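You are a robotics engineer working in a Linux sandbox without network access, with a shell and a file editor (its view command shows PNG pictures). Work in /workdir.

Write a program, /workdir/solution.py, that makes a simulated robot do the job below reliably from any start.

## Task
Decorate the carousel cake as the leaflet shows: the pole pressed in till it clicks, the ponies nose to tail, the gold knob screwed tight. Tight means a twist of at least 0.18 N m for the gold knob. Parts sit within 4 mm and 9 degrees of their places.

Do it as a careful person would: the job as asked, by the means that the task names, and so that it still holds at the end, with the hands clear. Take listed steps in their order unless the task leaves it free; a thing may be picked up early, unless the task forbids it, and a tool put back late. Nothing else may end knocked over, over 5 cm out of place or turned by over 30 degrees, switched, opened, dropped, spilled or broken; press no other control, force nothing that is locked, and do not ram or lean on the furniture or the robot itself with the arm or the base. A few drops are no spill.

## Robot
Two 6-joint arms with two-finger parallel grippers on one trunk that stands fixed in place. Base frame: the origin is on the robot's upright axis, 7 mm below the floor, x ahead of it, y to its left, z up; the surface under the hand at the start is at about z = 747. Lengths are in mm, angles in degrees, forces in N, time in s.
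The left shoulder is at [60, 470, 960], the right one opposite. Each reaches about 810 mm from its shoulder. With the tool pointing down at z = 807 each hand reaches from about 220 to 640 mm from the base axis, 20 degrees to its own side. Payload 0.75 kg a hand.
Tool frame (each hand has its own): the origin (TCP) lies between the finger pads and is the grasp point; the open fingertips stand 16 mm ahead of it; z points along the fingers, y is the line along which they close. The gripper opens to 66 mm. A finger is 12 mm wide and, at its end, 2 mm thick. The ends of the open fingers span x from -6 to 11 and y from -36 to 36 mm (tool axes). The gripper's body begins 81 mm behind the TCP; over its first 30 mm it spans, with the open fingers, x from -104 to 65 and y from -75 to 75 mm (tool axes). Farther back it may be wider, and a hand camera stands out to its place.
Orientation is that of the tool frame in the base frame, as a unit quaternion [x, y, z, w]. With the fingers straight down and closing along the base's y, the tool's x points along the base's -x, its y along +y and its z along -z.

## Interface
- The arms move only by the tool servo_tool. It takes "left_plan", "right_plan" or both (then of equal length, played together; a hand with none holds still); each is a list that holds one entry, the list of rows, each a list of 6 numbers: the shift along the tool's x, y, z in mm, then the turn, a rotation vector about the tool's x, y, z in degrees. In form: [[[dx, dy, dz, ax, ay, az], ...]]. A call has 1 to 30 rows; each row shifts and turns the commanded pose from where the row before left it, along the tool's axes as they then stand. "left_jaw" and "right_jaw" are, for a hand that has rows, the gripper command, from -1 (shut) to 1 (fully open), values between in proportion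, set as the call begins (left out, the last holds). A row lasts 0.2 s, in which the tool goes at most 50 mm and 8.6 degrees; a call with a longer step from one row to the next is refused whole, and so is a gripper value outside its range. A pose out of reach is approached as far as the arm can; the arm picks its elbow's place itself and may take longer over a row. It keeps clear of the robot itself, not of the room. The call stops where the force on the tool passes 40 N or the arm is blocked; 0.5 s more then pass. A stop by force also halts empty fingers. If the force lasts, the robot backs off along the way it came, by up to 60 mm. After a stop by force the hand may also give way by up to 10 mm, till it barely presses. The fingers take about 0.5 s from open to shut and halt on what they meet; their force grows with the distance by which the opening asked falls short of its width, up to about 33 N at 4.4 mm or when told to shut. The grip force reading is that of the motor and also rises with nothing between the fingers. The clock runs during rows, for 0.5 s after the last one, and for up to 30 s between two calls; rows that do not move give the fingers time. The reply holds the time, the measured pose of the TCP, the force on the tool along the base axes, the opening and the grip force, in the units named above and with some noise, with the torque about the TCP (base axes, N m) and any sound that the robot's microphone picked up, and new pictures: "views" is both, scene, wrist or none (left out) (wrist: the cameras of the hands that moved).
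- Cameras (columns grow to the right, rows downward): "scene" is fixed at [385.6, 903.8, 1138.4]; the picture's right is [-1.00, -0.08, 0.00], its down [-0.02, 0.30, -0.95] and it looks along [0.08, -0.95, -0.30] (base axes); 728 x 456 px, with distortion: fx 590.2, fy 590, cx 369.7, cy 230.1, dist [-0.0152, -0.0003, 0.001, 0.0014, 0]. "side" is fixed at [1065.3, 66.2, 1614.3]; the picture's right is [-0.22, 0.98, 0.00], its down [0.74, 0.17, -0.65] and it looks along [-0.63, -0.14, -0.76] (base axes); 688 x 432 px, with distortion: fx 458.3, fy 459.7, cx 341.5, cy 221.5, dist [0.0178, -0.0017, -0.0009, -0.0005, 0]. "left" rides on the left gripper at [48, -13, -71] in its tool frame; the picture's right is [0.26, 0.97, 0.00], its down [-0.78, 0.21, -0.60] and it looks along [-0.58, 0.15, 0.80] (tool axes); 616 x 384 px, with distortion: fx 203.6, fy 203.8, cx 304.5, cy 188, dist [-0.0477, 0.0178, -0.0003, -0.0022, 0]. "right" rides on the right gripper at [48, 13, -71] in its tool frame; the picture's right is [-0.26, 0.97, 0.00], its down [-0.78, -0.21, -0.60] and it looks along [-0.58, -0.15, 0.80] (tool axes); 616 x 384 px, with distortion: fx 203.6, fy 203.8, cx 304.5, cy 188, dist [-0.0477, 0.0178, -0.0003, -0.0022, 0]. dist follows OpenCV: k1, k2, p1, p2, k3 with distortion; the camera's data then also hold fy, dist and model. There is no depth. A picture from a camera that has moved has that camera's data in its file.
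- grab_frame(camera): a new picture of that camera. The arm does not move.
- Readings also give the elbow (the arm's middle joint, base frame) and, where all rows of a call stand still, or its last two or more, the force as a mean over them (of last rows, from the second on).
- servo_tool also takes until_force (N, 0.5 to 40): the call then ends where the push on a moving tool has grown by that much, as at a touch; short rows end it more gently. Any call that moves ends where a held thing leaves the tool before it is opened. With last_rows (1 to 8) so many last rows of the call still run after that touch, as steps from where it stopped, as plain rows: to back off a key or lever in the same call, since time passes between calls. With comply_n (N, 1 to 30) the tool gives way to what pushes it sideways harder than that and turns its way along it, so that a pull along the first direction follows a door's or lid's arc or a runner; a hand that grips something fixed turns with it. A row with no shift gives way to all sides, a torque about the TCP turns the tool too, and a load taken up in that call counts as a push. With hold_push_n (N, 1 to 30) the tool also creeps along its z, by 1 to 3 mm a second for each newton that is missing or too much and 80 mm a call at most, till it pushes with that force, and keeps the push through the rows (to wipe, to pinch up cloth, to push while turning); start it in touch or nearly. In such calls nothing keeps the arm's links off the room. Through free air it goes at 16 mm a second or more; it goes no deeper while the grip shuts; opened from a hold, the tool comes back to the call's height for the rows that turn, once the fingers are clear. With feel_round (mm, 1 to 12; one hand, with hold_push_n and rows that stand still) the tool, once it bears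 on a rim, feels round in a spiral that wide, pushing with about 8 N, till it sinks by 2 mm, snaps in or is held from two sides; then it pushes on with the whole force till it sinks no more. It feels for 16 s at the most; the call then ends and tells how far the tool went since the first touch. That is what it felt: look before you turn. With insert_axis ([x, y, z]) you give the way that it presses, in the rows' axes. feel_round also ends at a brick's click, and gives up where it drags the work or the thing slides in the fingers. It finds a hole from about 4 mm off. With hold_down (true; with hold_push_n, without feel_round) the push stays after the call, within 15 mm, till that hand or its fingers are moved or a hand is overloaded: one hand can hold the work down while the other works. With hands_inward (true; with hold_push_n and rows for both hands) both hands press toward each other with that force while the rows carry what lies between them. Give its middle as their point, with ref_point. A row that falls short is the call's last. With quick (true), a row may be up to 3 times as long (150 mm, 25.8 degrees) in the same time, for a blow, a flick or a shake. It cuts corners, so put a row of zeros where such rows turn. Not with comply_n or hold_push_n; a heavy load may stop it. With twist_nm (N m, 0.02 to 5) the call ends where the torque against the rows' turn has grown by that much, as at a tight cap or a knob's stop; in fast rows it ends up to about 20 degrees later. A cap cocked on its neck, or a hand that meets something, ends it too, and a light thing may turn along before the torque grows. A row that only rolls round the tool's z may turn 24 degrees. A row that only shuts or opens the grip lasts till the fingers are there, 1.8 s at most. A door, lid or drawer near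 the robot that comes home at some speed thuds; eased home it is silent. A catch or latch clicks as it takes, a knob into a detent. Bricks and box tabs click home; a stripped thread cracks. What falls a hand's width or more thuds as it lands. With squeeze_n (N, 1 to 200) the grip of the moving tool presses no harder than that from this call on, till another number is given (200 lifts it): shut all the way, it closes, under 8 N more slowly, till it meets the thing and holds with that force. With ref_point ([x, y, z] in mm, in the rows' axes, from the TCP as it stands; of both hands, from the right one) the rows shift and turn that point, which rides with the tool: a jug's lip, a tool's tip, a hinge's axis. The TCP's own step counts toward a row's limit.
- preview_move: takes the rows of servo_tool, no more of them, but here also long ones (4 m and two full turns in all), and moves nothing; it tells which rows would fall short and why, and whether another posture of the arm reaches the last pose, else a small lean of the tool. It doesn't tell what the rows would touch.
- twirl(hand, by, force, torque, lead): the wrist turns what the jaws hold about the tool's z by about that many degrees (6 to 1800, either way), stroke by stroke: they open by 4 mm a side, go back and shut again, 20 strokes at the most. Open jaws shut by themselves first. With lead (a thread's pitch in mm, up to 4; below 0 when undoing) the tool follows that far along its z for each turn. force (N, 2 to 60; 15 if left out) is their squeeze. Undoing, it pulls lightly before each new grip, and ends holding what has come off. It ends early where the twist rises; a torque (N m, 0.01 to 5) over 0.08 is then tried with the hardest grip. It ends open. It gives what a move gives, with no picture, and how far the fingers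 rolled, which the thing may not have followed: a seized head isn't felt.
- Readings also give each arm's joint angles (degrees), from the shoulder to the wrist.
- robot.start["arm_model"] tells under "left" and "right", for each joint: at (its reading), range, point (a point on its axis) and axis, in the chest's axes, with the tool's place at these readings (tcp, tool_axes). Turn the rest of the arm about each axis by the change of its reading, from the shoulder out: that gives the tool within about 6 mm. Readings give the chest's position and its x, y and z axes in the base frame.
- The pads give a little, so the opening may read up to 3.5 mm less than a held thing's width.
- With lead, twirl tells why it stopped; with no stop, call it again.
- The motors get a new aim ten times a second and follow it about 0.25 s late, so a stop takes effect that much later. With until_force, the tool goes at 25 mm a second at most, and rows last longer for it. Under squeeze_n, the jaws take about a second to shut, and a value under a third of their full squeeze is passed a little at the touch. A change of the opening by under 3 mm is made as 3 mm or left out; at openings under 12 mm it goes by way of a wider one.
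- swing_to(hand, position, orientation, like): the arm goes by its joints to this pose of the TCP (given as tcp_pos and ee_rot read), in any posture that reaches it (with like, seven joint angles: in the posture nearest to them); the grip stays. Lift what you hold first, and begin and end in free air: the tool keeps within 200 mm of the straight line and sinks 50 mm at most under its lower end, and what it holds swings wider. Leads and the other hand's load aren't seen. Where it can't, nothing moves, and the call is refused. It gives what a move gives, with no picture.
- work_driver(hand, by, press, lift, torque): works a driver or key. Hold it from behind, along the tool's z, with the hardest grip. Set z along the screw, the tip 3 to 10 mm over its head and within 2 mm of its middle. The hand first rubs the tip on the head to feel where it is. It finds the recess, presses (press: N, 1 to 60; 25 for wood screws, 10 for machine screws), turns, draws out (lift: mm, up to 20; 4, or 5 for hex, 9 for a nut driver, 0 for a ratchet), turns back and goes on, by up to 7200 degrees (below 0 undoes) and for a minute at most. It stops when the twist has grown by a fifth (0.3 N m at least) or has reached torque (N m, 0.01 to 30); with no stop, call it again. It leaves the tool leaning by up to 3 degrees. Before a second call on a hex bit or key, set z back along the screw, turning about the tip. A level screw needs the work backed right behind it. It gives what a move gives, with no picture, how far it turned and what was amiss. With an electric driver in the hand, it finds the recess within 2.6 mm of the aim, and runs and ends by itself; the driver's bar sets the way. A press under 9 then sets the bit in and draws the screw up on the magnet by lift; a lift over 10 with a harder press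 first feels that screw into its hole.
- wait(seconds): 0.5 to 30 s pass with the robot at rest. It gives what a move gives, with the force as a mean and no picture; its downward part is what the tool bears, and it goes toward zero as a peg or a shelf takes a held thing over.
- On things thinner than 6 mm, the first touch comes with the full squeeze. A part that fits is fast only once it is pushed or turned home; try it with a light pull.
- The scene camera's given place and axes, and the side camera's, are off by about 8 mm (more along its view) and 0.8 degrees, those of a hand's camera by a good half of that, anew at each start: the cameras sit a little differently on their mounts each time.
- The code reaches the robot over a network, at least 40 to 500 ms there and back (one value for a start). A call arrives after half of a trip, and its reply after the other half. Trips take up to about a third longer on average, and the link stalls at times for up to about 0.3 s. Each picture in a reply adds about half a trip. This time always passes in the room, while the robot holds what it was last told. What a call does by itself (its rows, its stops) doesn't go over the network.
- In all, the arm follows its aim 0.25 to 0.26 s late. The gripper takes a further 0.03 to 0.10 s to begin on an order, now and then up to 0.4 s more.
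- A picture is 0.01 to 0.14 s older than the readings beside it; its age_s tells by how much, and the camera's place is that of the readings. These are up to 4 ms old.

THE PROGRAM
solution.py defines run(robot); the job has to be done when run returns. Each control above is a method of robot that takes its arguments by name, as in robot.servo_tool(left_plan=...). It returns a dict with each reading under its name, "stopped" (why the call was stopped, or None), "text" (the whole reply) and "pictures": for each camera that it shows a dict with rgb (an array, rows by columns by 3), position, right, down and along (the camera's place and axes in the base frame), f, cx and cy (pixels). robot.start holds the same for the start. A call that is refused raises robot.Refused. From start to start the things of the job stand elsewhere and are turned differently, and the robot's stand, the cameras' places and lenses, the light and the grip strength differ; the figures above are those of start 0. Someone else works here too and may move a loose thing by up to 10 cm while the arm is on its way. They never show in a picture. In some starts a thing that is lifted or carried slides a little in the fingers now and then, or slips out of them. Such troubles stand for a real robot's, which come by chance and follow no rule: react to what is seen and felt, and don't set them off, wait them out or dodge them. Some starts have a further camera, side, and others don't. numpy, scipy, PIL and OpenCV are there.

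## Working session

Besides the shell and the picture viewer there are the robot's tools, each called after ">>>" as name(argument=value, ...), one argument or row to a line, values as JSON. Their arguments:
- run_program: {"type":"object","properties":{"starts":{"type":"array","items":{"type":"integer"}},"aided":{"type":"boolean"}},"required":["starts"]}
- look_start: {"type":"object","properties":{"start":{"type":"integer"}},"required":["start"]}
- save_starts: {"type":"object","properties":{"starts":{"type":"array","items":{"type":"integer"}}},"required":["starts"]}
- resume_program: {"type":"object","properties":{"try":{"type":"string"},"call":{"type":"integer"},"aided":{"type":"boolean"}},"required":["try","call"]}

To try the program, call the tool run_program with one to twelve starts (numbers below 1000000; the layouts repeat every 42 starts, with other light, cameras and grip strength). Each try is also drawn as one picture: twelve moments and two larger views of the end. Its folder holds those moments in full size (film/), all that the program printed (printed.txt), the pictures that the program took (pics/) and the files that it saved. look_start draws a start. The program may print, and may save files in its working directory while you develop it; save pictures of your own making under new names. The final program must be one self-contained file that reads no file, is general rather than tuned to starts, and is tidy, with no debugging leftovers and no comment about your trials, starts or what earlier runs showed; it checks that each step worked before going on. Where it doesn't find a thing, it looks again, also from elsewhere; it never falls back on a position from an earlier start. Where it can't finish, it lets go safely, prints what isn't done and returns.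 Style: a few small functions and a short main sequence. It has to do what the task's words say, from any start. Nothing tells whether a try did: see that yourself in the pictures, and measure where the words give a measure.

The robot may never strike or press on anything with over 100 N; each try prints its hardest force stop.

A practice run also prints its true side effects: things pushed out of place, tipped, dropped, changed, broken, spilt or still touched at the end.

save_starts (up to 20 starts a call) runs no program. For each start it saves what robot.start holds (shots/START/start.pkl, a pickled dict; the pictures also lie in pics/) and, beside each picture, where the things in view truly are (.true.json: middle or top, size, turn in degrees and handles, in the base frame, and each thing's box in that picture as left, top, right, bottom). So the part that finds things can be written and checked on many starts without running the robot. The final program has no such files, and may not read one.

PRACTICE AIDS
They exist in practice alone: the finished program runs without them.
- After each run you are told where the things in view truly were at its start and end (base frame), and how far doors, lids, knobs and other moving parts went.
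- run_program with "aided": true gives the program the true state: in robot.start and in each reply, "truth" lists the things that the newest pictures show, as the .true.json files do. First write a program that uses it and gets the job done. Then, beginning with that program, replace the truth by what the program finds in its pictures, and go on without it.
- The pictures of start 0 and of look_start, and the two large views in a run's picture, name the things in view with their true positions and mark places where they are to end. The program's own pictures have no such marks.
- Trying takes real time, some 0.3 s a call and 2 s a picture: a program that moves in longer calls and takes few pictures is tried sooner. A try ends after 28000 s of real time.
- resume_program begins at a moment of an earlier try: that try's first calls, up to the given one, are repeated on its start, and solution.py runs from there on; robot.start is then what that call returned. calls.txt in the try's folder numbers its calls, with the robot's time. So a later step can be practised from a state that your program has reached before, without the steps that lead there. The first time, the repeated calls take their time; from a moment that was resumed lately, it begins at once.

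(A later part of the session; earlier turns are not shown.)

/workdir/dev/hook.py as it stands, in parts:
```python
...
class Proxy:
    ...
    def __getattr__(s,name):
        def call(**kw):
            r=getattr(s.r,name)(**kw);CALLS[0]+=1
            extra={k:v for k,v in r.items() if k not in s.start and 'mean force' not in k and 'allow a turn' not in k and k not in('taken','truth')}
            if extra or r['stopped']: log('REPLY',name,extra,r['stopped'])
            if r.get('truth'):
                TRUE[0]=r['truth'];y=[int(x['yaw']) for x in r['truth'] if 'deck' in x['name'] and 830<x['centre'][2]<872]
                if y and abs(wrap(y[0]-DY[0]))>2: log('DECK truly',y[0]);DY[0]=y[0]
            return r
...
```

```bash
cd /workdir && cat src/i_handle.py src/j_job.py
```

```text
# ---------------------------------------------------------------- handling

STILL = np.zeros(6)


def park(scene, arm):
    if abs(arm.joints - HOME).max() > 5:
        travel(scene, arm, HOME)


def check(scene, thing, views, stray=1.5):
    """See a thing, and correct its pose."""
    lies = tilt_of(thing.pose) > 20
    level = thing.base is scene.ground and not lies
    scene.move(thing, shift(z=thing.height - thing.place[2]) @ thing.pose)
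    if level:
        scene.move(thing, upright(thing.place, yaw_of(thing.pose)))
    lean, spin = 1.2 * (not level), atan2(2 * stray, max(thing.kind.shape.size[:2])) * bool(thing.kind.period or lies)
    if not scene.locate(thing, views, [stray, stray, 0.7, lean, lean, max(spin, 4 * bool(thing.kind.spins))]):
        raise Trouble(f"the {thing.kind.name} is not where it should be")


def reach_for(scene, arm, thing, grip):
    """Bring the open fingers round a thing, looking at it on the way."""
    park(scene, scene.other(arm))
    travel(scene, arm, arm.solve_nearest(thing.pose @ grip @ BACKED_OFF), thing.kind.width + SPARE + 2)
    check(scene, thing, [scene.look(arm)], 2)
    arm.settle(arm.tool_at(arm.solve_nearest(thing.pose @ grip @ shift(z=-20))), 2.5, PAD)
    arm.settle(thing.pose @ grip, 1, PAD)


def gripped(arm, thing):
    return -4 < arm.opening - thing.kind.width < 2


def grasp(arm, thing):
    arm.send([STILL], squeeze_n=thing.kind.squeeze, **arm.jaw(0))
    if not gripped(arm, thing):
        raise Trouble(f"the fingers missed the {thing.kind.name}")
    arm.held, arm.grip = thing, inv(arm.tool) @ thing.pose


def release(arm, thing):
    """Open the fingers and draw them back from the thing."""
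    arm.held = None
    arm.follow([arm.joints] * 2, **arm.jaw(max(arm.opening, thing.kind.width + SPARE)))
    arm.glide(arm.tool @ BACKED_OFF, 8)


def swivel(arm, pose, angle, step=4, **options):
    """Turn the held thing from a pose about its own axis."""
    angles = np.linspace(0, angle, int(abs(angle) / step) + 2)[1:]
    arm.follow([arm.solve_nearest(tool) for tool in pose @ turn("z", angles) @ inv(arm.grip)], **options)


def look_ahead(scene, arm, base, mouth, grip):
    """See from two sides where the base is, before a wide thing in the hand hides it."""
    views = []
    for angle in (-40 * arm.side, 0):
        travel(scene, arm, arm.solve_nearest(mouth @ upright(20 * UP, angle) @ grip, 595), 66)
        views.append(scene.look(arm))
    check(scene, base, views)


def aim(scene, arm, base):
    """See where the base is, and how the held thing lies in the fingers. False if that does not show."""
    thing, views = arm.held, [scene.look(arm)]
    if not gripped(arm, thing):
        raise Trouble(f"the {thing.kind.name} has left the fingers")
    pads = upright(apply(arm.tool, PAD), yaw_of(arm.tool @ turn("z", 90)))
    seen = scene.locate(thing, views, [1.5, 1, 0.7, 1.5, 1.5, 3 * bool(thing.kind.period)], pads)
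    arm.grip = inv(arm.tool) @ thing.pose
    if base is not scene.ground and not thing.kind.wide:
        check(scene, base, views)
    return seen


def lower(arm, goal, pushes):
    """Lower the held thing to a pose, pushing a little harder at each try. Gives how far it stays above."""
    for push in pushes:
        arm.glide(goal @ inv(arm.grip), 3, push=push)
        gap = (inv(goal) @ arm.tool @ arm.grip)[2, 3]
        if gap < 1:
            break
    return gap


def set_down(scene, arm, base, seat, back=False):
    """Carry the held thing over its seat on the base and lower it there. Back where it stood it may go unseen."""
    thing = arm.held
    depth = 0 if base is scene.ground else thing.kind.depth
    pushes, nearer = (0.5, 1.5, 2.5) + (4, 5.5) * (depth > 5), 0

    def above(height):
        pose = shift(*nearer * unit(arm.tool[:2, 0])) @ base.pose @ seat   # one camera judges distance poorly
        return shift(z=height) @ pose if base is scene.ground else pose @ shift(z=height)

    def hover(height, tolerance):
        goal = above(depth + height) @ inv(arm.grip)
        if norm((goal - arm.tool)[:2, 3]) > 30:
            raise Trouble(f"the place for the {thing.kind.name} has moved")
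        arm.settle(goal, tolerance, arm.grip[:3, 3])

    lift, thing.base = 35 + thing.kind.depth * (thing.base is scene[POLE]), None
    arm.glide(shift(z=lift) @ arm.tool, 8)
    travel(scene, arm, arm.solve_nearest(above(depth + 20) @ inv(arm.grip)))
    for nearer in [0] if base.kind is DECK and not back else [0, 0, 2, -2]:   # a miss may set the deck spinning
        hover(12, 3)
        with suppress(*[Trouble] * back):
            aim(scene, arm, base)
        hover(4, 0.9)
        if lower(arm, above(max(depth - 9, 0)), pushes) < 2.5:
            break
        arm.glide(shift(z=15) @ arm.tool, 1.5)
    else:
        raise Trouble(f"the {thing.kind.name} does not go into its place")
    scene.put(thing, base, seat)
    for height in np.arange(0, depth - 9, 20)[::-1]:
        lower(arm, above(height), pushes)


def straighten(scene, arm, base, seat):
    """Turn the held thing, which should stand at its seat on the base, till it faces as the seat does."""
    thing = arm.held
    for _ in range(3):
        seen = aim(scene, arm, base)
        if thing.kind in PONIES and not (seen and thing.is_at(base.pose @ seat)):
            thing.base = None
            raise Trouble(f"the {thing.kind.name} stands beside its place")
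        angle = yaw_of(inv(thing.pose) @ base.pose @ seat)
        if abs(angle) > 1:
            swivel(arm, arm.tool @ arm.grip, angle)
        if abs(angle) < 10:
            break
    scene.put(thing, base, seat)


def is_missing(scene, thing, views):
    """Correct a thing's pose from views from high up. True if it is loose and no longer there."""
    if thing.kind in MERINGUES and thing.done:
        return not thing.base.lost and presence(scene, thing, thing.place[None], views)[0] < 0.35
    try:
        check(scene, thing, views)
    except Trouble:
        return thing.base is scene.ground or not scene.on(thing) and not thing.done
    if thing.kind is DECK and scene.on(thing):
        follow_deck(scene, views)
    return False


def look_round(scene):
    """Look over the table till everything that is not built in is seen again, where it was or elsewhere."""
    for aside in (0, 50, -50):
        views = []
        for arm in scene.arms:
            park(scene, scene.other(arm))
            for joints in lookouts(arm, aside, 70 * (scene[POLE].base is scene[CAKE])):
                travel(scene, arm, joints, 66)
                views.append(scene.look(arm))
        for thing in scene.things[1:]:
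            if not thing.lost and is_missing(scene, thing, views):
                thing.lost, thing.done = True, False
        lost = search(scene, views)
        if not lost:
            return
    raise Trouble(f"the {lost[0].kind.name} is nowhere to be seen")


@contextmanager
def looking_again(scene):
    """After any trouble within, say what it was and look over the table."""
    try:
        yield
    except Trouble as trouble:
        print(f"Looking again: {trouble}.")
        look_round(scene)


def move(scene, arm, thing, grip, base, pose, fasten):
    """Take a thing and set it at a pose on the base. If that fails, put it back and draw the hand clear."""
    origin, seat = (thing.base, inv(thing.base.pose) @ thing.pose), inv(base.pose) @ pose
    stays = thing.is_at(pose)
    park(scene, scene.other(arm))
    if thing.kind.wide and base is not scene.ground and not stays:
        look_ahead(scene, arm, base, pose @ shift(z=thing.kind.depth), grip)
    try:
        reach_for(scene, arm, thing, grip)
        grasp(arm, thing)
        if not stays:
            set_down(scene, arm, base, seat)
        if stays or thing.kind.period == 360:
            straighten(scene, arm, base, seat)
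        if fasten:
            fasten(arm)
    except Trouble:
        if thing.base is None and gripped(arm, thing):
            set_down(scene, arm, *origin, back=True)
        raise
    finally:
        if thing.base is None:
            scene.put(thing, base, seat)
            thing.lost = True   # it has dropped, perhaps into its place
        release(arm, thing)
    views = [scene.look(arm)]
    if base.kind in (CAKE, DECK):
        with suppress(Trouble):
            check(scene, base, views)
    check(scene, thing, views)


def bring(scene, thing, base, seat, relays=(), fasten=None):
    """Move a thing, in as many moves as it takes, till it is seen at its seat on the base."""
    for attempt in range(10):
        arm, grip, holder, pose = next_move(scene, thing, base, base.pose @ seat, relays)
        with looking_again(scene):
            move(scene, arm, thing, grip, holder, pose, holder is base and fasten)
        slack = 2.5 + attempt if thing.kind in PONIES else 5 + attempt
        thing.done = thing.is_at(base.pose @ seat) and abs(thing.turn_to(base.pose @ seat)) < slack
        if thing.done:
            return
    raise Trouble(f"the {thing.kind.name} is not in its place")


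# ---------------------------------------------------------------- the job

PITCH, TIGHT, SHORT_STROKE = 1.5, 0.22, 24


def spans(scene, points):
    """The level distances of the points from the two shoulders."""
    return np.array([norm((points - arm.stand[:3, 3])[..., :2], axis=-1) for arm in scene.arms])


def best_way(scene, cost):
    """The way from the cake to the free place where the cost is least."""
    cake = scene[CAKE]
    ways = np.mgrid[-170:171:5, -80:81:5, 0:1].reshape(3, -1).T
    others = KDTree(scene.cloud(cake, *scene.on(cake))[:, :2])
    room = np.min([others.query((cake.place + share * ways)[:, :2])[0] for share in (0.25, 0.5, 0.75, 1)], axis=0) - 142
    efforts = norm(ways * [0.1, 0.3, 0], axis=1)
    return ways[np.argmin(cost(cake.place + ways) + 20 * np.maximum(14 - room, 0) + efforts)]


def slide_cake(scene, way):
    """Slide the cake, its socket caged between the broad parts of the fingers."""
    cake = scene[CAKE]
    start = upright(cake.place, atan2(way[1], way[0]))
    costs = np.array([own_costs(CAKE, arm) + place_costs(scene, arm, cake, start, 25)
                      + place_costs(scene, arm, cake, shift(*way) @ start, 25) for arm in scene.arms])
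    costs[..., AZIMUTHS % 180 != 90] = np.inf
    number, *index = np.unravel_index(costs.argmin(), costs.shape)
    arm, grip = scene.arms[number], inv(cake.pose) @ start @ grips_on(CAKE)[tuple(index)] @ shift(z=11)
    try:
        reach_for(scene, arm, cake, grip)
        arm.send([STILL], **arm.jaw(CAKE.width + 5))
        for part in [*np.linspace(0 * way, way + 3 * unit(way), int(norm(way) / 20) + 2)[1:], way]:
            arm.glide(shift(*part) @ cake.pose @ grip, 5)
        scene.move(cake, shift(*way) @ cake.pose)
    finally:
        release(arm, cake)
    arm.glide(shift(z=100) @ arm.tool)
    if not scene.locate(cake, [scene.look(arm)], [4, 4, 0.5, 0, 0, 3]):
        raise Trouble("the cake did not slide")


def place_cake(scene, cost):
    """Slide the cake to where the cost is least: in short legs, since the socket creeps along the fingers."""
    look_round(scene)
    for _ in range(6):
        way = best_way(scene, cost)
        if norm(way) > 15:
            with looking_again(scene):
                slide_cake(scene, way / np.ceil(norm(way) / 60))


def empty_rings(scene, rings=range(8)):
    cake = scene[CAKE]
    return [ring for ring in rings if not any(thing.done and norm(thing.place - apply(cake.pose, RINGS[ring])) < 20
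                                              for thing in scene.on(cake))]


def fill_rings(scene, rings=range(8), relays=()):
    """Fill those of the rings that are empty. Meringues may change hands in the relay rings."""
    cake, relays = scene[CAKE], [shift(*RINGS[ring]) for ring in empty_rings(scene, relays)]
    for ring in empty_rings(scene, rings):
        loose = [thing for thing in scene.things if thing.kind is MERINGUES[ring % 2] and not thing.done]
        meringue = min(loose, key=lambda thing: norm(thing.place - cake.place + [200, 0, 0]))
        bring(scene, meringue, cake, shift(*RINGS[ring]), relays)


def set_meringues(scene):
    """Fill the rings. For the far ones the cake is drawn nearer, and then pushed back."""
    home = scene[CAKE].place
    leeway = np.clip(spans(scene, home).max() - 750, 34, 41)

    def out_of_reach(places):
        return sum(np.maximum(spans(scene, places + RINGS[ring]).min(0), 570) for ring in (0, 7))

    def out_of_place(places):
        return spans(scene, places).max(0) + 100 * np.maximum(norm(places - home, axis=1) - leeway, 0)

    for _ in range(3):
        fill_rings(scene, (4, 5))
        place_cake(scene, out_of_reach)
        fill_rings(scene, (0, 7, 1, 6), relays=(2, 3))
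        place_cake(scene, out_of_place)
        fill_rings(scene, (2, 3))
        look_round(scene)
        if not empty_rings(scene) and norm(scene[CAKE].place - home) < 47:
            return
    raise Trouble("a meringue or the cake is out of its place")


def press_home(arm):
    """Press the held pole down, harder and harder, till it clicks."""
    start = arm.tool
    for push in range(6, 40, 4):
        if "snap" not in arm.heard:
            arm.glide(shift(z=(arm.tool - start)[2, 3]) @ start, push=push)
    arm.follow([arm.joints], push=0.1)


def set_pole(scene):
    for _ in range(3):
        bring(scene, scene[POLE], scene[CAKE], shift(z=68), fasten=press_home)
        if any("snap" in arm.heard for arm in scene.arms):
            scene[POLE].pose = scene[CAKE].pose @ shift(z=68)
            return
    raise Trouble("the pole did not click")


def set_deck(scene):
    bring(scene, scene[DECK], scene[POLE], shift(z=34))
    scene[DECK].pose = scene[DECK].pose_like(scene[POLE].pose)


def set_barrel(scene):
    bring(scene, scene[BARREL], scene[POLE], shift(z=50))


def set_ponies(scene):
    """Fill the sockets, the farthest from the rack first, so that ponies can change hands in the nearer ones."""
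    deck = scene[DECK]
    order = list(np.argsort(-norm(apply(deck.pose, SOCKETS) - scene[RACK].place + [200, 0, 0], axis=1)))
    while order:
        socket = order.pop(0)
        loose = [thing for thing in scene.things if thing.kind is PONIES[socket % 2] and not thing.done]
        pony = min(loose, key=lambda thing: spans(scene, thing.place).min())
        bring(scene, pony, deck, PONY_SEATS[socket], [PONY_SEATS[relay] for relay in order[-3:]])


def line_up_ponies(scene):
    """See the ponies from all round, and straighten those that have turned in their sockets."""
    deck = scene[DECK]
    look_round(scene)
    for pony in scene.on(deck):
        seat = PONY_SEATS[norm(apply(deck.pose, SOCKETS) - pony.place, axis=1).argmin()]
        if abs(pony.turn_to(deck.pose @ seat)) > 3.5:
            bring(scene, pony, deck, seat)


def set_canopy(scene):
    bring(scene, scene[CANOPY], scene[POLE], upright(122 * UP, 7.5))


def longest_stroke(scene, knob):
    """The arm, the grip and the angle of the longest clockwise turn that a hand can give the knob.

    Its elbow and its wrist stay well bent all the way.
    """
    costs = np.array([own_costs(KNOB, arm) + place_costs(scene, arm, knob, knob.pose, 10) for arm in scene.arms])
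    bent = np.array([arm.solve(knob.pose @ grips_on(KNOB))[..., [2, 4]].min(-1) > 31 for arm in scene.arms])
    steps = np.cumprod([np.roll(bent & (costs < 3.5), step, -1) for step in range(len(AZIMUTHS))], axis=0).sum(0)
    if steps.max() < 2:
        raise Trouble("no hand can turn the knob")
    number, *index = np.unravel_index(steps.argmax(), steps.shape)
    return scene.arms[number], grips_on(KNOB)[tuple(index)], (steps.max() - 1) * TURN_STEP


def canopy_turn(scene, arm):
    """How far the canopy has turned clockwise since it was last seen."""
    canopy, before = scene[CANOPY], scene[CANOPY].pose
    scene.locate(canopy, [scene.look(arm)], [1.5, 1.5, 0.5, 0.3, 0.3, 5])
    return (canopy.turn_to(before) + 10) % CANOPY.period - 10


def wind(scene, arm, grip, angle):
    """Wind the knob down by up to that angle. True once it is seated and drags the carousel along."""
    knob, seated = scene[KNOB], scene[CANOPY].height + 35.2
    reach_for(scene, arm, knob, grip)
    pose = knob.pose = upright(knob.place)
    grasp(arm, knob)
    dragged = canopy_turn(scene, arm)
    while angle > 5:
        part = min(angle, np.clip((knob.height - seated) / PITCH * 360, SHORT_STROKE, 55))
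        swivel(arm, pose, -part, 2 if part <= SHORT_STROKE else 4, push=1.5, twist_nm=TIGHT)
        pose, angle = pose @ turn("z", -part), angle - part
        knob.height = max(knob.height - PITCH * part / 360, seated)
        dragged += canopy_turn(scene, arm)
        if arm.reply["stopped"] or dragged > 2:
            return norm(knob.place - scene[CANOPY].place) < 38
    return False


def grasp_flats(arm, knob, grip):
    """Grip the knob where the fingers shut farthest: on two of its twelve flats, round which they cannot slip."""
    pose, angles = knob.pose, np.array([0, -10, -20])

    def width_at(angle):
        arm.follow([arm.joints] * 2, **arm.jaw(KNOB.width + SPARE))
        arm.glide(pose @ turn("z", angle) @ grip)
        arm.settle(pose @ turn("z", angle) @ grip, 1, PAD)
        grasp(arm, knob)
        return arm.opening

    widths = np.array([width_at(angle) for angle in angles])
    width_at(atan2(-widths @ sin(12 * angles), -widths @ cos(12 * angles)) / 12 % -30)


def twist(scene, arm, grip, angle):
    """Give the seated knob a brisk turn. True if it is tight: it stops the hand, or the pole slips round with it."""
    knob, grip = scene[KNOB], turn("z", (75 - angle) / 2) @ grip
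    reach_for(scene, arm, knob, grip)
    pose = knob.pose = upright(knob.place)
    grasp_flats(arm, knob, grip)
    canopy_turn(scene, arm)
    swivel(arm, pose, -45, 5, push=1.5, twist_nm=2 * TIGHT)
    return 17 < canopy_turn(scene, arm) % CANOPY.period < 43 or bool(arm.reply["stopped"])


def turn_knob(scene, stroke):
    """Give the knob one such stroke and let go. True if the stroke reached its aim."""
    knob = scene[KNOB]
    knob.pose = upright(knob.place)
    arm, grip, angle = longest_stroke(scene, knob)
    with looking_again(scene):
        try:
            return stroke(scene, arm, grip, angle)
        finally:
            release(arm, knob)
    return False


def screw_knob(scene):
    bring(scene, scene[KNOB], scene[CANOPY], shift(z=41))
    if not any(turn_knob(scene, wind) for _ in range(30)):
        raise Trouble("the knob does not go down")


def tighten_knob(scene):
    if not any(turn_knob(scene, twist) for _ in range(4)):
        print("The knob may not be tight.")


def set_flag(scene):
    """Set the flag, and turn it till a look from all round shows it pointing as in the leaflet."""
    knob, flag, seat = scene[KNOB], scene[FLAG], upright(13.5 * UP, -90)
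    for slack in (4, 5, 6, 8):
        knob.pose = upright(knob.place, yaw_of(scene[CAKE].pose))
        bring(scene, flag, knob, seat)
        look_round(scene)
        if abs(flag.turn_to(scene[CAKE].pose @ seat)) < slack:
            return
    raise Trouble("the flag points the wrong way")


def find_parts(scene):
    if search(scene, survey(scene.arms)):
        look_round(scene)


def run(robot):
    scene = Scene([Arm(robot, "left", 1), Arm(robot, "right", -1)])
    steps = [find_parts, set_meringues, set_pole, set_deck, set_barrel, set_ponies, line_up_ponies, set_canopy,
             screw_knob, tighten_knob, set_flag, fill_rings]
    try:
        while steps:
            steps[0](scene)
            steps.pop(0)
        print("The cake is decorated.")
    except (Trouble, robot.Refused) as trouble:
        print(f"Stopped: {trouble}. Not done:", ", ".join(step.__name__.replace("_", " ") for step in steps))
    for arm in scene.arms:
        with suppress(Trouble, robot.Refused):
            park(scene, arm)
```

```bash
cd /workdir && cat src/f_scene.py src/h_route.py
```

```text
# ---------------------------------------------------------------- finding the things

GRID = 4.0
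CLEARLY_SEEN, FAINTLY_SEEN = 0.58, 0.3
REDNESS = np.array([0, 1, -1])
WORK_AREA = (170, -820), (960, 680)


@dataclass(eq=False)
class Thing:
    kind: Kind
    pose: np.ndarray
    base: "Thing" = None    # what it stands in or on
    height: float = 0.0     # at which its foot rests there
    lost: bool = False
    done: bool = False

    @property
    def place(self):
        return self.pose[:3, 3]

    def is_at(self, pose):
        """Whether it stands there, however it is turned. A thing that goes in deep is centred by its place."""
        error = inv(pose) @ self.pose
        return norm(error[:3, 3]) < (7 if self.kind.depth > 5 else 3.5) and tilt_of(error) < 12

    def turn_to(self, pose):
        """The least turn after which it looks as it would at that pose."""
        return wrap(yaw_of(inv(self.pose) @ pose), self.kind.period or 1)

    def pose_like(self, pose):
        """Of the poses at which it looks as it does now, the one nearest to that pose."""
        return self.pose @ turn("z", yaw_of(inv(self.pose) @ pose) - self.turn_to(pose))


class Mosaic:
    """The views laid together from above: how much each spot at a height over the table has a colour."""

    def __init__(self, views, known, table, low, high):
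        self.masks, self.layers = {view: view.uncovered(known) for view in views}, {}
        self.grid = np.dstack(np.meshgrid(*map(np.arange, low, high, (GRID, GRID)), table, indexing="ij"))

    def layer(self, height, colour):
        if (height, colour) not in self.layers:
            total, count = 0.0, 0.7
            for view, mask in self.masks.items():
                pixels = view.project(self.grid + height * UP).astype(np.float32)
                tones = view.tones(pixels)
                weight = cv2.remap(mask, pixels, None, cv2.INTER_NEAREST) * (1 - likeness(tones, COLOUR["hand"]))
                total, count = total + weight * likeness(tones, colour) ** 2, count + weight
            self.layers[height, colour] = total / count
        return self.layers[height, colour]

    def match(self, shape, pose):
        """For each spot, how much more the shape's colours show within its outline than round it."""
        points, colours = shape.top_view(pose, GRID)
        met, rise = np.isfinite(points[..., 2]), 8 * (1 + shape.radius // 100)
        distance, nearest = ndimage.distance_transform_edt(~met, return_indices=True)
        heights, colours = np.round(points[..., 2][tuple(nearest)] / rise) * rise, colours[tuple(nearest)]
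        marks, halo = met & (colours != COLOUR["unknown"]), ~met & (distance < 3.5)
        kernel = (marks / marks.sum() - halo / halo.sum()).astype(np.float32)
        return sum(cv2.filter2D(self.layer(height, colour), -1, kernel * (heights == height) * (colours == colour))
                   for height, colour in set(zip(heights[marks], colours[marks])))

    def candidates(self, shape, postures, count):
        """The likeliest poses of the shape."""
        scores = np.array([self.match(shape, pose) for pose in postures])
        best = scores.max(0)
        for _ in range(count):
            i, j = np.unravel_index(best.argmax(), best.shape)
            yield shift(*self.grid[i, j]) @ postures[scores[:, i, j].argmax()]
            best[norm(self.grid - self.grid[i, j], axis=-1) < 20] = 0

    def table_spots(self):
        """Points on the table top, well inside its edges."""
        patches = ndimage.label(ndimage.binary_opening(self.layer(0, COLOUR["table"]) > 0.4, iterations=2))[0]
        cells = np.argwhere(patches.T == np.bincount(patches[patches > 0]).argmax())
        top = cv2.fillConvexPoly(np.zeros(patches.shape, np.uint8), cv2.convexHull(cells.astype(np.int32)), 1)
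        return self.grid[::3, ::3][ndimage.binary_erosion(top, iterations=8)[::3, ::3]]


def postures(kind):
    """The ways in which a thing may stand on the table, and those in which it may lie there."""
    standing = [] if kind in HOLES else [np.eye(4)]
    rolls = (90, -90)[:1 + bool(kind.period)] if kind.grips and not kind.wide else ()
    lying = [shift(z=kind.shape.size[1] / 2) @ turn("x", roll) for roll in rolls]
    step = min(30, 900 / kind.shape.radius) + 3
    return ([turn("z", yaw) @ pose for pose in standing for yaw in np.arange(0, kind.period or 1, step)],
            [turn("z", yaw) @ pose for pose in lying for yaw in np.arange(0, 360, step / 2)])


class Scene:
    """Where the arms, the table and the things on it are."""

    def __init__(self, arms):
        self.arms, self.ground, self.table, self.spots = arms, Thing(PLINTH, np.eye(4)), 742.0, None
        self.things = [self.ground] + [Thing(kind, np.eye(4), lost=True) for kind in KIT]

    def __getitem__(self, kind):
        return next(thing for thing in self.things if thing.kind is kind)

    def on(self, base):
        return [thing for thing in self.things if thing.base is base]

    def bodies(self, *but):
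        return [(thing.kind.shape, thing.pose) for thing in self.things if not thing.lost and thing not in but]

    def other(self, arm):
        return self.arms[arm is self.arms[0]]

    def cloud(self, *but):
        return np.concatenate([apply(pose, shape.cloud) for shape, pose in self.bodies(*but)])

    def look(self, arm):
        view, other = arm.snap(), self.other(arm)
        view.blockers += other.bodies(other.joints, other.opening)
        if arm.held:
            self.move(arm.held, arm.tool @ arm.grip)
        return view

    def locate(self, thing, views, spread, frame=None):
        """Correct a thing's pose from the views, if need be by a wider search. False if they do not show it."""
        start, others, needed = thing.pose, self.bodies(thing), FAINTLY_SEEN
        for spin, scale in [(spin, 1) for spin in (0, *thing.kind.spins)] + [(0, 2.5)]:
            if scale == 1 or needed < CLEARLY_SEEN + 0.1:
                pose, seen = fit_shape(thing.kind.shape, start @ turn("z", spin), np.multiply(spread, scale), views,
                                       others, self.table, frame)
                if seen > needed:
                    self.move(thing, pose)
                    needed = seen + 0.1
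        return needed > FAINTLY_SEEN

    def move(self, thing, pose):
        """Give a thing a new pose; what stands on it goes along."""
        for other in self.on(thing):
            self.move(other, pose @ inv(thing.pose) @ other.pose)
        thing.pose = pose

    def put(self, thing, base, seat):
        """Note that a thing is at this pose in the frame of its base."""
        self.move(thing, base.pose @ seat)
        thing.base, thing.height, thing.lost = base, base.height + seat[2, 3], False

    def vacant(self, thing, pose):
        middle = apply(pose, thing.kind.shape.middle)
        return all(norm(apply(other, shape.middle) - middle) > 12 for shape, other in self.bodies(thing))

    def best_fit(self, thing, poses, spread, views):
        """The best of the fits that begin at these poses; None unless the views bear it out."""
        fits = [fit_shape(thing.kind.shape, pose, spread, views, self.bodies(thing), self.table)
                for pose in poses if self.vacant(thing, pose)]
        fits = [(pose, seen) for pose, seen in fits
                if seen > CLEARLY_SEEN and self.vacant(thing, pose) and right_tint(thing.kind, pose, views)]
        return max(fits, key=lambda fit: fit[1])[0] if fits else None

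    def try_poses(self, thing, base, poses, spread, views):
        pose = self.best_fit(thing, poses, spread, views) if thing.lost else None
        if pose is not None:
            self.put(thing, base, inv(base.pose) @ pose)


def right_tint(kind, pose, views):
    """False for a pony at whose pose the views show sugar of the other colour."""
    if kind not in PONIES:
        return True
    points = apply(pose, [[(-11, 0, 41), (8, 0, 38), (11, 0, 49), (15, 0, 55)]])
    tones = np.concatenate([view.tones(view.project(points))[view.shows(view.project(points))] for view in views])
    pink = np.average(tones @ REDNESS, weights=likeness(tones, COLOUR["sugar"]) ** 2) > 0.12
    return pink == (kind is PINK_PONY)


def search_holes(scene, thing, views):
    spread = [1.5, 1.5, 1, 2.5, 2.5, 20 * bool(thing.kind.period)]
    for kind, holes in HOLES[thing.kind].items():
        for hole in holes:
            poses = [scene[kind].pose @ upright(hole, yaw + 30) for yaw in np.arange(0, thing.kind.period or 1, 60)]
            scene.try_poses(thing, scene[kind], poses, spread, views)


def search_table(scene, thing, views):
    kind, mosaic = thing.kind, Mosaic(views, scene.bodies(), scene.table, *WORK_AREA)
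    spreads = [5, 5, 8 if kind is CAKE else 1.5, 0, 0, 5 * bool(kind.period)], [5, 5, 1.5, 3, 3, 5]
    for poses, spread in zip(postures(kind), spreads):
        if thing.lost and poses:
            scene.try_poses(thing, scene.ground, mosaic.candidates(kind.shape, poses, 6), spread, views)


def presence(scene, meringue, places, views):
    """For each place on the board, the share of the sights of it that show the meringue's colour."""
    colours = [meringue.kind.shape.colours[0], COLOUR["board"], COLOUR["ring"], COLOUR["table"]]
    points, votes, count = places[:, None] + circle(4, 10, 5), 1, 2
    for view in views:
        pixels, behind = view.project(points), trace(view, scene.bodies(meringue), points.reshape(-1, 3), scene.table)[1]
        clear = view.shows(pixels) & np.isin(behind, colours[1:]).reshape(len(places), -1)
        nearest = np.argmin([colour_misfit(view.tones(pixels), colour) for colour in colours], axis=0)
        votes, count = votes + (clear & (nearest == 0)).sum(1), count + clear.sum(1)
    return votes / count


def search_board(scene, meringue, views):
    cake, seats = scene[CAKE], np.concatenate([circle(radius, BOARD, 180) for radius in range(110, 140, 4)])
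    seats = seats[KDTree(scene.cloud(cake)).query(apply(cake.pose, seats))[0] > 14]
    shares = presence(scene, meringue, apply(cake.pose, seats), views)
    if shares.max() > 0.7:
        near = norm(seats - seats[shares.argmax()], axis=1) < 20
        scene.put(meringue, cake, shift(*np.average(seats, axis=0, weights=near * shares ** 4)))


def search_cake(scene, views):
    """Find the cake, keeping its rings' numbers, and take the table's height from it."""
    cake, before = scene[CAKE], scene[CAKE].pose
    search_table(scene, cake, views)
    if not cake.lost:
        scene.move(cake, cake.pose_like(before))
        scene.table = cake.place[2]
        scene.spots = Mosaic(views, [], scene.table, *WORK_AREA).table_spots()


def search(scene, views):
    """Look in the views for the things that are lost. Gives those that still are."""
    if scene[CAKE].lost:
        search_cake(scene, views)
    for thing in scene.things:
        if thing.lost and thing.base not in (None, scene.ground) and thing.kind not in MERINGUES:
            scene.try_poses(thing, thing.base, [thing.pose @ turn("z", spin) for spin in (0, *thing.kind.spins)],
                            [1.5, 1.5, 1, 1.2, 1.2, 4 * bool(thing.kind.period)], views)
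        if thing.lost and thing.kind in HOLES:
            search_holes(scene, thing, views)
        if thing.lost and thing.kind in MERINGUES and not scene[CAKE].lost:
            search_board(scene, thing, views)
        if thing.lost and thing.kind is not CAKE:
            search_table(scene, thing, views)
    return [thing for thing in scene.things if thing.lost]


def saddle_misfit(scene, pose, views):
    """With the deck at this pose, how badly the red saddles of the ponies set on it agree with the views."""
    scene.move(scene[DECK], pose)
    bodies = scene.bodies(*[pony for pony in scene.on(scene[DECK]) if not pony.done])
    region, misfit = np.mgrid[-9:9:3, -9:10:3, 39:50:5].reshape(3, -1).T, 0
    points = np.array([apply(pose @ seat, region) for seat in PONY_SEATS])
    for view in views:
        pixels, colours = view.project(points), trace(view, bodies, points.reshape(-1, 3), scene.table)[1]
        seen, expected = (np.sqrt((red & view.shows(pixels)).sum(1) + 1) for red in
                          (view.tones(pixels) @ REDNESS > 0.4, colours.reshape(6, -1) == COLOUR["red"]))
        misfit += (np.where(seen < expected, 1, 0.08) * (seen - expected) ** 2).sum()   # other things are red too
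    return misfit


def follow_deck(scene, views):
    """See by the ponies on it whether the deck has spun on by whole sockets."""
    start = scene[DECK].pose
    spin = min(range(-180, 180, 60),
               key=lambda angle: saddle_misfit(scene, start @ turn("z", angle), views) + np.sqrt(abs(angle) / 2))
    scene.move(scene[DECK], start @ turn("z", spin))


def free_spots(scene, thing):
    """Poses on the table, clear of everything else, at which a thing can change hands."""
    room = KDTree(scene.cloud(thing)[:, :2]).query(scene.spots[:, :2])[0] - thing.kind.shape.size[0] / 2
    spots, room = scene.spots[room > 12], room[room > 12]
    spans = np.array([norm((spots - arm.stand[:3, 3])[:, :2], axis=1) for arm in scene.arms])
    best = {(np.max(spans + [[bias], [-bias]], axis=0) - 2 * np.minimum(room, 60)).argmin() for bias in (-70, 0, 70)}
    return [upright(spots[index]) for index in best]


def by_yaw(costs):
    """From costs by arm, station, height, lean and azimuth: those by arm, station, yaw of the thing and grip."""
    rolled = [np.roll(costs, -yaw, -1).reshape(2, len(costs[0]), -1) for yaw in range(len(AZIMUTHS))]
    return np.stack(rolled, 2).astype(np.float32)


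def move_costs(costs, entries, own, station, yaw):
    """From a station and yaw of the thing: the cost of one move, by arm, end station, end yaw and grip.

    A move within a station turns the thing where it stands, so the grip must suit every yaw on the way.
    """
    ends, half = costs + entries + 1, len(AZIMUTHS) // 2
    ahead, behind = np.split(np.roll(costs[:, station], -yaw, 1), [half], axis=1)
    arcs = [np.maximum.accumulate(ahead, 1), np.maximum.accumulate(behind[:, ::-1], 1)[:, ::-1]]
    ends[:, station] = np.roll(np.concatenate(arcs, 1) + abs(wrap(AZIMUTHS))[:, None] / 200, yaw, 1)
    return ends + (own + costs[:, station, yaw] + 1.5)[:, None, None]


def best_moves(scene, thing, stations, goal):
    """The least cost of moving a thing from the first station (base, pose) to the goal, and the first move."""
    kind = thing.kind
    own = np.array([own_costs(kind, arm).ravel() for arm in scene.arms], np.float32)
    costs = by_yaw([[place_costs(scene, arm, thing, pose, kind.depth + 6 if number == goal else 25)
                     for number, (_, pose) in enumerate(stations)] for arm in scene.arms])
    entries = by_yaw([[entry_costs(scene, arm, thing, pose) for _, pose in stations] for arm in scene.arms])
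    steps = np.array([[move_costs(costs, entries, own, station, yaw).min((0, 3)) for yaw in range(len(AZIMUTHS))]
                      for station in range(len(stations))])
    remaining = np.full(steps.shape[:2], np.inf)
    remaining[goal, AZIMUTHS % (kind.period or TURN_STEP) == 0] = 0
    for _ in range(3):
        remaining = np.minimum(remaining, (steps + remaining).min((2, 3)))
    yaw = round(yaw_of(inv(stations[0][1]) @ thing.pose) / TURN_STEP)
    total = move_costs(costs, entries, own, 0, yaw) + remaining[..., None]
    arm, station, yaw, grip = np.unravel_index(total.argmin(), total.shape)
    base, pose = stations[station]
    return total.min(), (scene.arms[arm], grips_on(kind).reshape(-1, 4, 4)[grip], base, pose @ turn("z", AZIMUTHS[yaw]))


def next_move(scene, thing, base, goal, relays):
    """Arm, grip, base and pose for the next move of a thing on its way to the goal."""
    stations = [(thing.base, thing.pose)] * (not thing.is_at(goal)) + [(base, goal)]
    cost, move = best_moves(scene, thing, stations, len(stations) - 1)
    if cost > 7:
        spots = [(scene.ground, spot) for spot in free_spots(scene, thing) if thing.kind.stands]
        spots += [(base, base.pose @ seat) for seat in relays]
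        cost, move = best_moves(scene, thing, stations + spots, len(stations) - 1)
    if cost > 2 * HOPELESS:
        raise Trouble(f"no hand can bring the {thing.kind.name} to its place")
    return move
```

```bash
cd /workdir && cat dev/slide_test.py dev/rest.py dev/drop.py; cat lg; cat tmp/st.py; grep -n "TROUBLE\|REPLY\|DROP" runs/063_start131/log.txt | cut -c1-220 | head -30
```

```text
def run(robot):
    P=Proxy(robot);S=load_state(P,'/workdir/runs/063_start129/state_345.pkl');arm=S.arms[0];cake=S[CAKE]
    for a in S.arms: a.command=a.reading
    arm.glide(shift(-8,0,0)@arm.tool);release(arm,cake);arm.glide(shift(z=100)@arm.tool);S.locate(cake,[S.look(arm)],[4,4,.5,0,0,3])
    def state():
        T=P.grab_frame(camera='scene')['truth'];c=[t for t in T if 'cake' in t['name']][0]
        return '%d,%d,%d F%.0f z%.1f|'%(*c['foot_top_z'],c['centre'][2],arm.reply['left_force'][2],apply(arm.tool,[2.25,0,16])[2]-cake.place[2])
    for az in (135,90):
        goal=cake.pose@turn('z',az)@shift(132,0,13)@pointing(180,15)@shift(-2.25,0,-16)
        travel(S,arm,arm.solve_nearest(shift(z=40)@goal),2);arm.settle(shift(z=5)@goal,1);out=[state()]
        for f in (2,5,9,13,17,21,25):
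            arm.glide(goal,3,push=f);out.append(state())
        S.look(arm);arm.glide(shift(z=60)@goal,4);print(az,*out)

def run(robot):
    P=Proxy(robot);S=load_state(P,STATE)
    def note(name):
        P.grab_frame(camera='scene');d=S[DECK];E={}
        for p in S.on(d):
            k=norm(apply(d.pose,SOCKETS)-p.place,axis=1).argmin();E[k]='%.1f'%-p.turn_to(d.pose@PONY_SEATS[k])
        print(name,pony_errors(),[E.get(k) for k in range(6)])
    note('start')
    for step in (look_round,line_up_ponies,look_round): step(S);note(step.__name__)

def _slot():
    for k in range(99):
        try: os.mkdir(f'/workdir/tmp/slot_{k}');return k
        except FileExistsError: pass
DROPS=eval(open('/workdir/tmp/drops.txt').read())[_slot()];print('drops',DROPS)
_TR=travel
def travel(scene,arm,goal,opening=None):
    if arm.held and arm.held.kind.name.split()[-1] in DROPS:
        DROPS.remove(arm.held.kind.name.split()[-1]);log('DROP',arm.held.kind.name)
        arm.glide(shift(*np.random.default_rng().uniform(-25,25,2),5)@arm.tool);arm.send([STILL]*3,**arm.jaw(arm.opening+14));arm.send([STILL],**arm.jaw(0));arm.command=arm.reading
        raise Trouble('the held thing left the tool')
    _TR(scene,arm,goal,opening)
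#!/bin/bash
# lg RUN [from] [to] [grep -v pattern]
awk -F'[][]' -v a=${2:-0} -v b=${3:-99999} '$2>=a && $2<=b' /workdir/runs/$1/log.txt | grep -Ev "locate .* 20 seen [0-9.]+  d |STATE|${4:-FOUND}" | sed -E 's/ +/ /g; s/\[ /[/g; s/ \]/]/g; s/([0-9]\.[0-9])[0-9]+([] ])/\1\2/g' | cut -c1-150
STATE='/workdir/runs/059_start106/state_690.pkl'
313:[457] DROP pole
315:[460] TROUBLE the held thing left the tool
320:[471] REPLY servo_tool {'stops so far': '1, the hardest at 40 N', 'stopped in row 2 (left hand)': 'the force on the tool passed its limit at 40 N (the readings are from after the stop); the commanded pose is now the 
321:[471] TROUBLE the left arm stopped in row 2 (left hand): the force on the tool passed its limit at 40 N (the readings are from after the stop); the commanded pose is now the measured one
322:[472] REPLY servo_tool {'stops so far': '1, the hardest at 40 N'} None
323:[473] REPLY servo_tool {'stops so far': '1, the hardest at 40 N'} None
324:[474] REPLY servo_tool {'stops so far': '1, the hardest at 40 N'} None
325:[476] REPLY servo_tool {'stops so far': '1, the hardest at 40 N'} None
326:[478] REPLY servo_tool {'stops so far': '1, the hardest at 40 N'} None
327:[480] REPLY servo_tool {'stops so far': '1, the hardest at 40 N'} None
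328:[482] REPLY servo_tool {'stops so far': '1, the hardest at 40 N'} None
329:[484] REPLY servo_tool {'stops so far': '1, the hardest at 40 N'} None
330:[486] REPLY servo_tool {'stops so far': '1, the hardest at 40 N'} None
331:[488] REPLY servo_tool {'stops so far': '1, the hardest at 40 N'} None
332:[490] REPLY servo_tool {'stops so far': '1, the hardest at 40 N'} None
333:[492] REPLY servo_tool {'stops so far': '1, the hardest at 40 N'} None
334:[494] REPLY servo_tool {'stops so far': '1, the hardest at 40 N'} None
335:[495] REPLY servo_tool {'stops so far': '1, the hardest at 40 N'} None
336:[497] REPLY servo_tool {'stops so far': '1, the hardest at 40 N'} None
337:[499] REPLY servo_tool {'stops so far': '1, the hardest at 40 N'} None
338:[501] REPLY servo_tool {'stops so far': '1, the hardest at 40 N'} None
339:[503] REPLY servo_tool {'stops so far': '1, the hardest at 40 N'} None
340:[505] REPLY servo_tool {'stops so far': '1, the hardest at 40 N'} None
341:[507] REPLY servo_tool {'stops so far': '1, the hardest at 40 N'} None
342:[509] REPLY servo_tool {'stops so far': '1, the hardest at 40 N'} None
343:[511] REPLY servo_tool {'stops so far': '1, the hardest at 40 N'} None
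344:[513] REPLY servo_tool {'stops so far': '1, the hardest at 40 N'} None
366:[515] REPLY servo_tool {'stops so far': '1, the hardest at 40 N'} None
367:[516] REPLY servo_tool {'stops so far': '1, the hardest at 40 N'} None
368:[517] REPLY servo_tool {'stops so far': '1, the hardest at 40 N'} None
```

```bash
cd /workdir && sed -i "s/k not in('taken','truth')/k not in('taken','truth','stops so far')/" dev/hook.py && ./lg 063_start131 448 473 'stops so far.: .1, the hardest at 40 N.} None' | cut -c1-160; ./lg 063_start131 513 560 'stops so far|locate' | head -30; sed -n 468,473p runs/063_start131/calls.txt | cut -c1-300; ls runs/063_start131/view | awk -F. '$1>=450 && $1<=480 && $2=="png"'
```

```text
[449] PLAN pole 2 cost 3.6 left lean 49 h 44 from [445. 301. 743.] to cake [450. -102. 803.] turn -88
[452] locate pole 1 seen 0.8 d [2.6 -1.0 0.7] dtilt 0.4 at [448.0 300.2 743.7] tilt 0.1 yaw 49.6
[453] settle 2.5 calls 1 err [-0.8 0.9 0.3]
[455] settle 1 calls 2 err [0.2 -0.0 -0.2]
[456] grasp opening 8.5
[457] glide {} err [0.9 -1.2 -0.6] F [3.3, -1.9, -7.5] open 8.5
[457] DROP pole
[458] glide {} err [-1.3 1.6 -0.9] F [-5.9, 4.0, 2.0] open 8.5
[460] TROUBLE the held thing left the tool
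[461] glide {} err [0.2 0.4 -3.4] F [-0.7, 2.0, -6.7] open 10.2
[469] settle 3 calls 7 err [5.4 -0.9 7.1]
[470] locate pole 1 seen 0.1 FAILED d [-1.6 -3.9 -1.0] dtilt 5.9 at [449.0 295.2 782.6] tilt 5.6 yaw 49.7
[470] locate block 1 seen 0.5 d [-0.2 -2.7 -0.2] dtilt 0.0 at [471.7 307.5 734.6] tilt 0.0 yaw 20.6
[471] REPLY servo_tool {'stops so far': '1, the hardest at 40 N', 'stopped in row 2 (left hand)': 'the force on the tool passed its limit at 40 N (the
[471] TROUBLE the left arm stopped in row 2 (left hand): the force on the tool passed its limit at 40 N (the readings are from after the stop); the co
[514] FOUND pole [0.2] none
[514] FOUND pole [0.0] none
[514] FOUND pole [0.0] none
[514] FOUND pole [0.9 0.9] [448.8 168.8 749.4] tilt 92.3 yaw -123.4
[514] PLAN pole 2 cost 6.3 left lean 56 h 44 from [449. 169. 749.] to cake [450. -102. 803.] turn -180
[519] settle 2.5 calls 1 err [-0.7 1.1 0.0]
[526] settle 1 calls 7 err [1.2 -0.1 0.4]
[527] grasp opening 8.2
[528] glide {} err [0.0 1.6 -3.2] F [4.7, -2.8, -7.9] open 8.2
[533] settle 3 calls 3 err [-1.4 1.1 -4.1]
[537] settle 0.9 calls 3 err [0.2 0.3 0.8]
[538] glide {'push': 0.5} err [1.5 -0.2 1.6] F [-2.5, 5.2, 3.3] open 8.5
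[539] glide {'push': 1.5} err [1.5 -0.1 1.5] F [1.5, 0.9, 0.8] open 8.5
[540] glide {'push': 2.5} err [1.5 -0.0 0.3] F [1.9, -2.2, 0.7] open 8.5
[541] glide {'push': 0.5} err [1.4 0. 1.6] F [-1.4, 5.6, 4.4] open 8.5
[542] glide {'push': 1.5} err [1.5 0.1 0.6] F [-0.8, 3.3, 4.2] open 8.5
[543] glide {'push': 6} err [-0.0 0.0 -0.2] F [-0.2, 1.1, 4.3] open 8.5
[544] glide {'push': 10} err [-0.3 0.1 0.1] F [1.8, 3.9, 10.1] open 8.5
[545] glide {'push': 14} err [-1.6 -0.3 -1.2] F [6.7, -9.2, 11.4] open 8.8
[548] glide {} err [0.6 -2.6 0.2] F [6.6, -13.6, -4.7] open 19.5
[549] moved pole [-0.2 -0.3 -0.5 1.3 0.5 0.0]
[549] DONE pole [0.6 0.0 0.5 1.0 1. 45.]
[549] PLAN deck 2 cost 4.5 left lean 42 h 14 from [528. 169. 734.] to pole [450. -103. 835.] turn 25
[559] settle 2.5 calls 4 err [0.7 -1.7 1.2]
468 883.1 s servo_tool
469 884.1 s servo_tool
470 884.4 s grab_frame
471 886.0 s servo_tool
472 887.4 s servo_tool
473 889.1 s servo_tool
0452.png
0470.png
0475.png
0477.png
0479.png
```

```bash
cd /workdir && grep -n "TROUBLE\|DROP" runs/063_start127/log.txt runs/063_start132/log.txt runs/063_start131/log.txt| cut -c1-170
```

```text
runs/063_start127/log.txt:183:[255] TROUBLE the left arm fell short
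runs/063_start127/log.txt:210:[305] TROUBLE the left arm fell short
runs/063_start127/log.txt:489:[711] DROP white pony
runs/063_start127/log.txt:491:[714] TROUBLE the held thing left the tool
runs/063_start127/log.txt:716:[1012] DROP knob
runs/063_start127/log.txt:718:[1015] TROUBLE the held thing left the tool
runs/063_start127/log.txt:997:[1347] TROUBLE the pole is not where it should be
runs/063_start132/log.txt:738:[911] DROP flag
runs/063_start132/log.txt:740:[914] TROUBLE the held thing left the tool
runs/063_start132/log.txt:752:[957] TROUBLE the pole is not where it should be
runs/063_start132/log.txt:769:[967] TROUBLE the left arm stopped in row 1 (left hand): the force on the tool passed its limit at 40 N (the readings are from after the sto
runs/063_start132/log.txt:803:[1010] TROUBLE the pole is not where it should be
runs/063_start132/log.txt:824:[1019] TROUBLE the left arm stopped in row 1 (left hand): the force on the tool passed its limit at 40 N (the readings are from after the st
runs/063_start132/log.txt:858:[1062] TROUBLE the pole is not where it should be
runs/063_start132/log.txt:875:[1068] TROUBLE the left arm stopped in row 2 (left hand): the force on the tool passed its limit at 40 N (the readings are from after the st
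runs/063_start132/log.txt:909:[1111] TROUBLE the pole is not where it should be
runs/063_start132/log.txt:922:[1113] TROUBLE the left arm stopped in row 24 (left hand): the force on the tool passed its limit at 41 N (the readings are from after the s
runs/063_start132/log.txt:956:[1156] TROUBLE the pole is not where it should be
runs/063_start132/log.txt:971:[1160] TROUBLE the left arm stopped in row 3 (left hand): the force on the tool passed its limit at 44 N (the readings are from after the st
runs/063_start132/log.txt:1005:[1203] TROUBLE the pole is not where it should be
runs/063_start132/log.txt:1018:[1205] TROUBLE the left arm stopped in row 24 (left hand): the force on the tool passed its limit at 42 N (the readings are from after the 
runs/063_start132/log.txt:1052:[1248] TROUBLE the pole is not where it should be
runs/063_start132/log.txt:1065:[1250] TROUBLE the left arm stopped in row 24 (left hand): the force on the tool passed its limit at 45 N (the readings are from after the 
runs/063_start132/log.txt:1099:[1293] TROUBLE the pole is not where it should be
runs/063_start132/log.txt:1112:[1295] TROUBLE the left arm stopped in row 23 (left hand): the force on the tool passed its limit at 40 N (the readings are from after the 
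runs/063_start132/log.txt:1146:[1338] TROUBLE the pole is not where it should be
runs/063_start132/log.txt:1159:[1340] TROUBLE the left arm stopped in row 24 (left hand): the force on the tool passed its limit at 45 N (the readings are from after the 
runs/063_start132/log.txt:1193:[1383] TROUBLE the pole is not where it should be
runs/063_start132/log.txt:1202:[1383] TROUBLE the flag is not in its place
runs/063_start131/log.txt:313:[457] DROP pole
runs/063_start131/log.txt:315:[460] TROUBLE the held thing left the tool
runs/063_start131/log.txt:321:[471] TROUBLE the left arm stopped in row 2 (left hand): the force on the tool passed its limit at 40 N (the readings are from after the sto
runs/063_start131/log.txt:572:[638] TROUBLE the white pony does not go into its place
runs/063_start131/log.txt:680:[722] TROUBLE the white pony is not where it should be
runs/063_start131/log.txt:1498:[1233] TROUBLE the pole is not where it should be
```

```bash
cd /workdir && ./lg 063_start132 957 968 'stops so far.: .[0-9], the hardest at 4. N.} None|locate .* [0-9][0-9] seen' | cut -c1-150;  ./lg 063_start132 1010 1020 'stops so far.: .[0-9], the hardest at 4. N.} None|locate .* [0-9][0-9] seen' | cut -c1-150; ./lg 063_start132 1111 1114 'stops so far.: .[0-9], the hardest at 4. N.} None|locate .* [0-9][0-9] seen' | cut -c1-150; ls runs/063_start132/view | awk -F. '$1>=957 && $1<=975 && $2=="png"'
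```

```text
[957] deck yaw -91.7
[957] TROUBLE the pole is not where it should be
[957] FOUND flag [0. 0.] none
[957] FOUND flag [0.0 0.0] none
[957] FOUND flag [0.0 0.0] none
[957] FOUND flag [0.9 0.5] [444.3 365.0 748.6] tilt 90.9 yaw -172.1
[957] PLAN flag 2 cost 29.9 left lean 63 h 43 from [444. 365. 749.] to knob [411. -60. 986.] turn -177
[957] PLAN flag 2 cost 29.9 left lean 63 h 43 from [444. 365. 749.] to knob [411. -60. 986.] turn -177
[960] locate flag 1 seen 0.9 d [0.4 0.9 -0.4] dtilt 0.9 at [444.7 366.0 748.2] tilt 90.4 yaw -171.4
[961] settle 2.5 calls 1 err [0.7 -0.6 -0.7]
[967] REPLY servo_tool {'stops so far': '1, the hardest at 40 N', 'stopped in row 1 (left hand)': 'the force on the tool passed its limit at 40 N (the
[967] TROUBLE the left arm stopped in row 1 (left hand): the force on the tool passed its limit at 40 N (the readings are from after the stop); the co
[1010] deck yaw -91.6
[1010] TROUBLE the pole is not where it should be
[1010] PLAN flag 2 cost 29.5 left lean 70 h 42 from [444. 365. 748.] to knob [411. -60. 986.] turn 178
[1010] PLAN flag 2 cost 29.5 left lean 70 h 42 from [444. 365. 748.] to knob [411. -60. 986.] turn 178
[1013] locate flag 1 seen 0.8 d [-0.0 1.2 -0.5] dtilt 0.9 at [444.2 366.3 748.1] tilt 90.4 yaw -171.2
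[1014] settle 2.5 calls 1 err [0.8 0.2 -0.1]
[1019] REPLY servo_tool {'stops so far': '2, the hardest at 40 N', 'stopped in row 1 (left hand)': 'the force on the tool passed its limit at 40 N (th
[1019] TROUBLE the left arm stopped in row 1 (left hand): the force on the tool passed its limit at 40 N (the readings are from after the stop); the c
[1111] deck yaw -91.7
[1111] TROUBLE the pole is not where it should be
[1111] PLAN flag 2 cost 30.2 left lean 35 h 43 from [444. 365. 748.] to knob [411. -60. 985.] turn -179
[1111] PLAN flag 2 cost 30.2 left lean 35 h 43 from [444. 365. 748.] to knob [411. -60. 985.] turn -179
[1113] REPLY servo_tool {'stops so far': '4, the hardest at 41 N', 'stopped in row 24 (left hand)': 'the force on the tool passed its limit at 41 N (t
[1113] TROUBLE the left arm stopped in row 24 (left hand): the force on the tool passed its limit at 41 N (the readings are from after the stop); the 
0957.png
0960.png
0971.png
0973.png
0975.png
```

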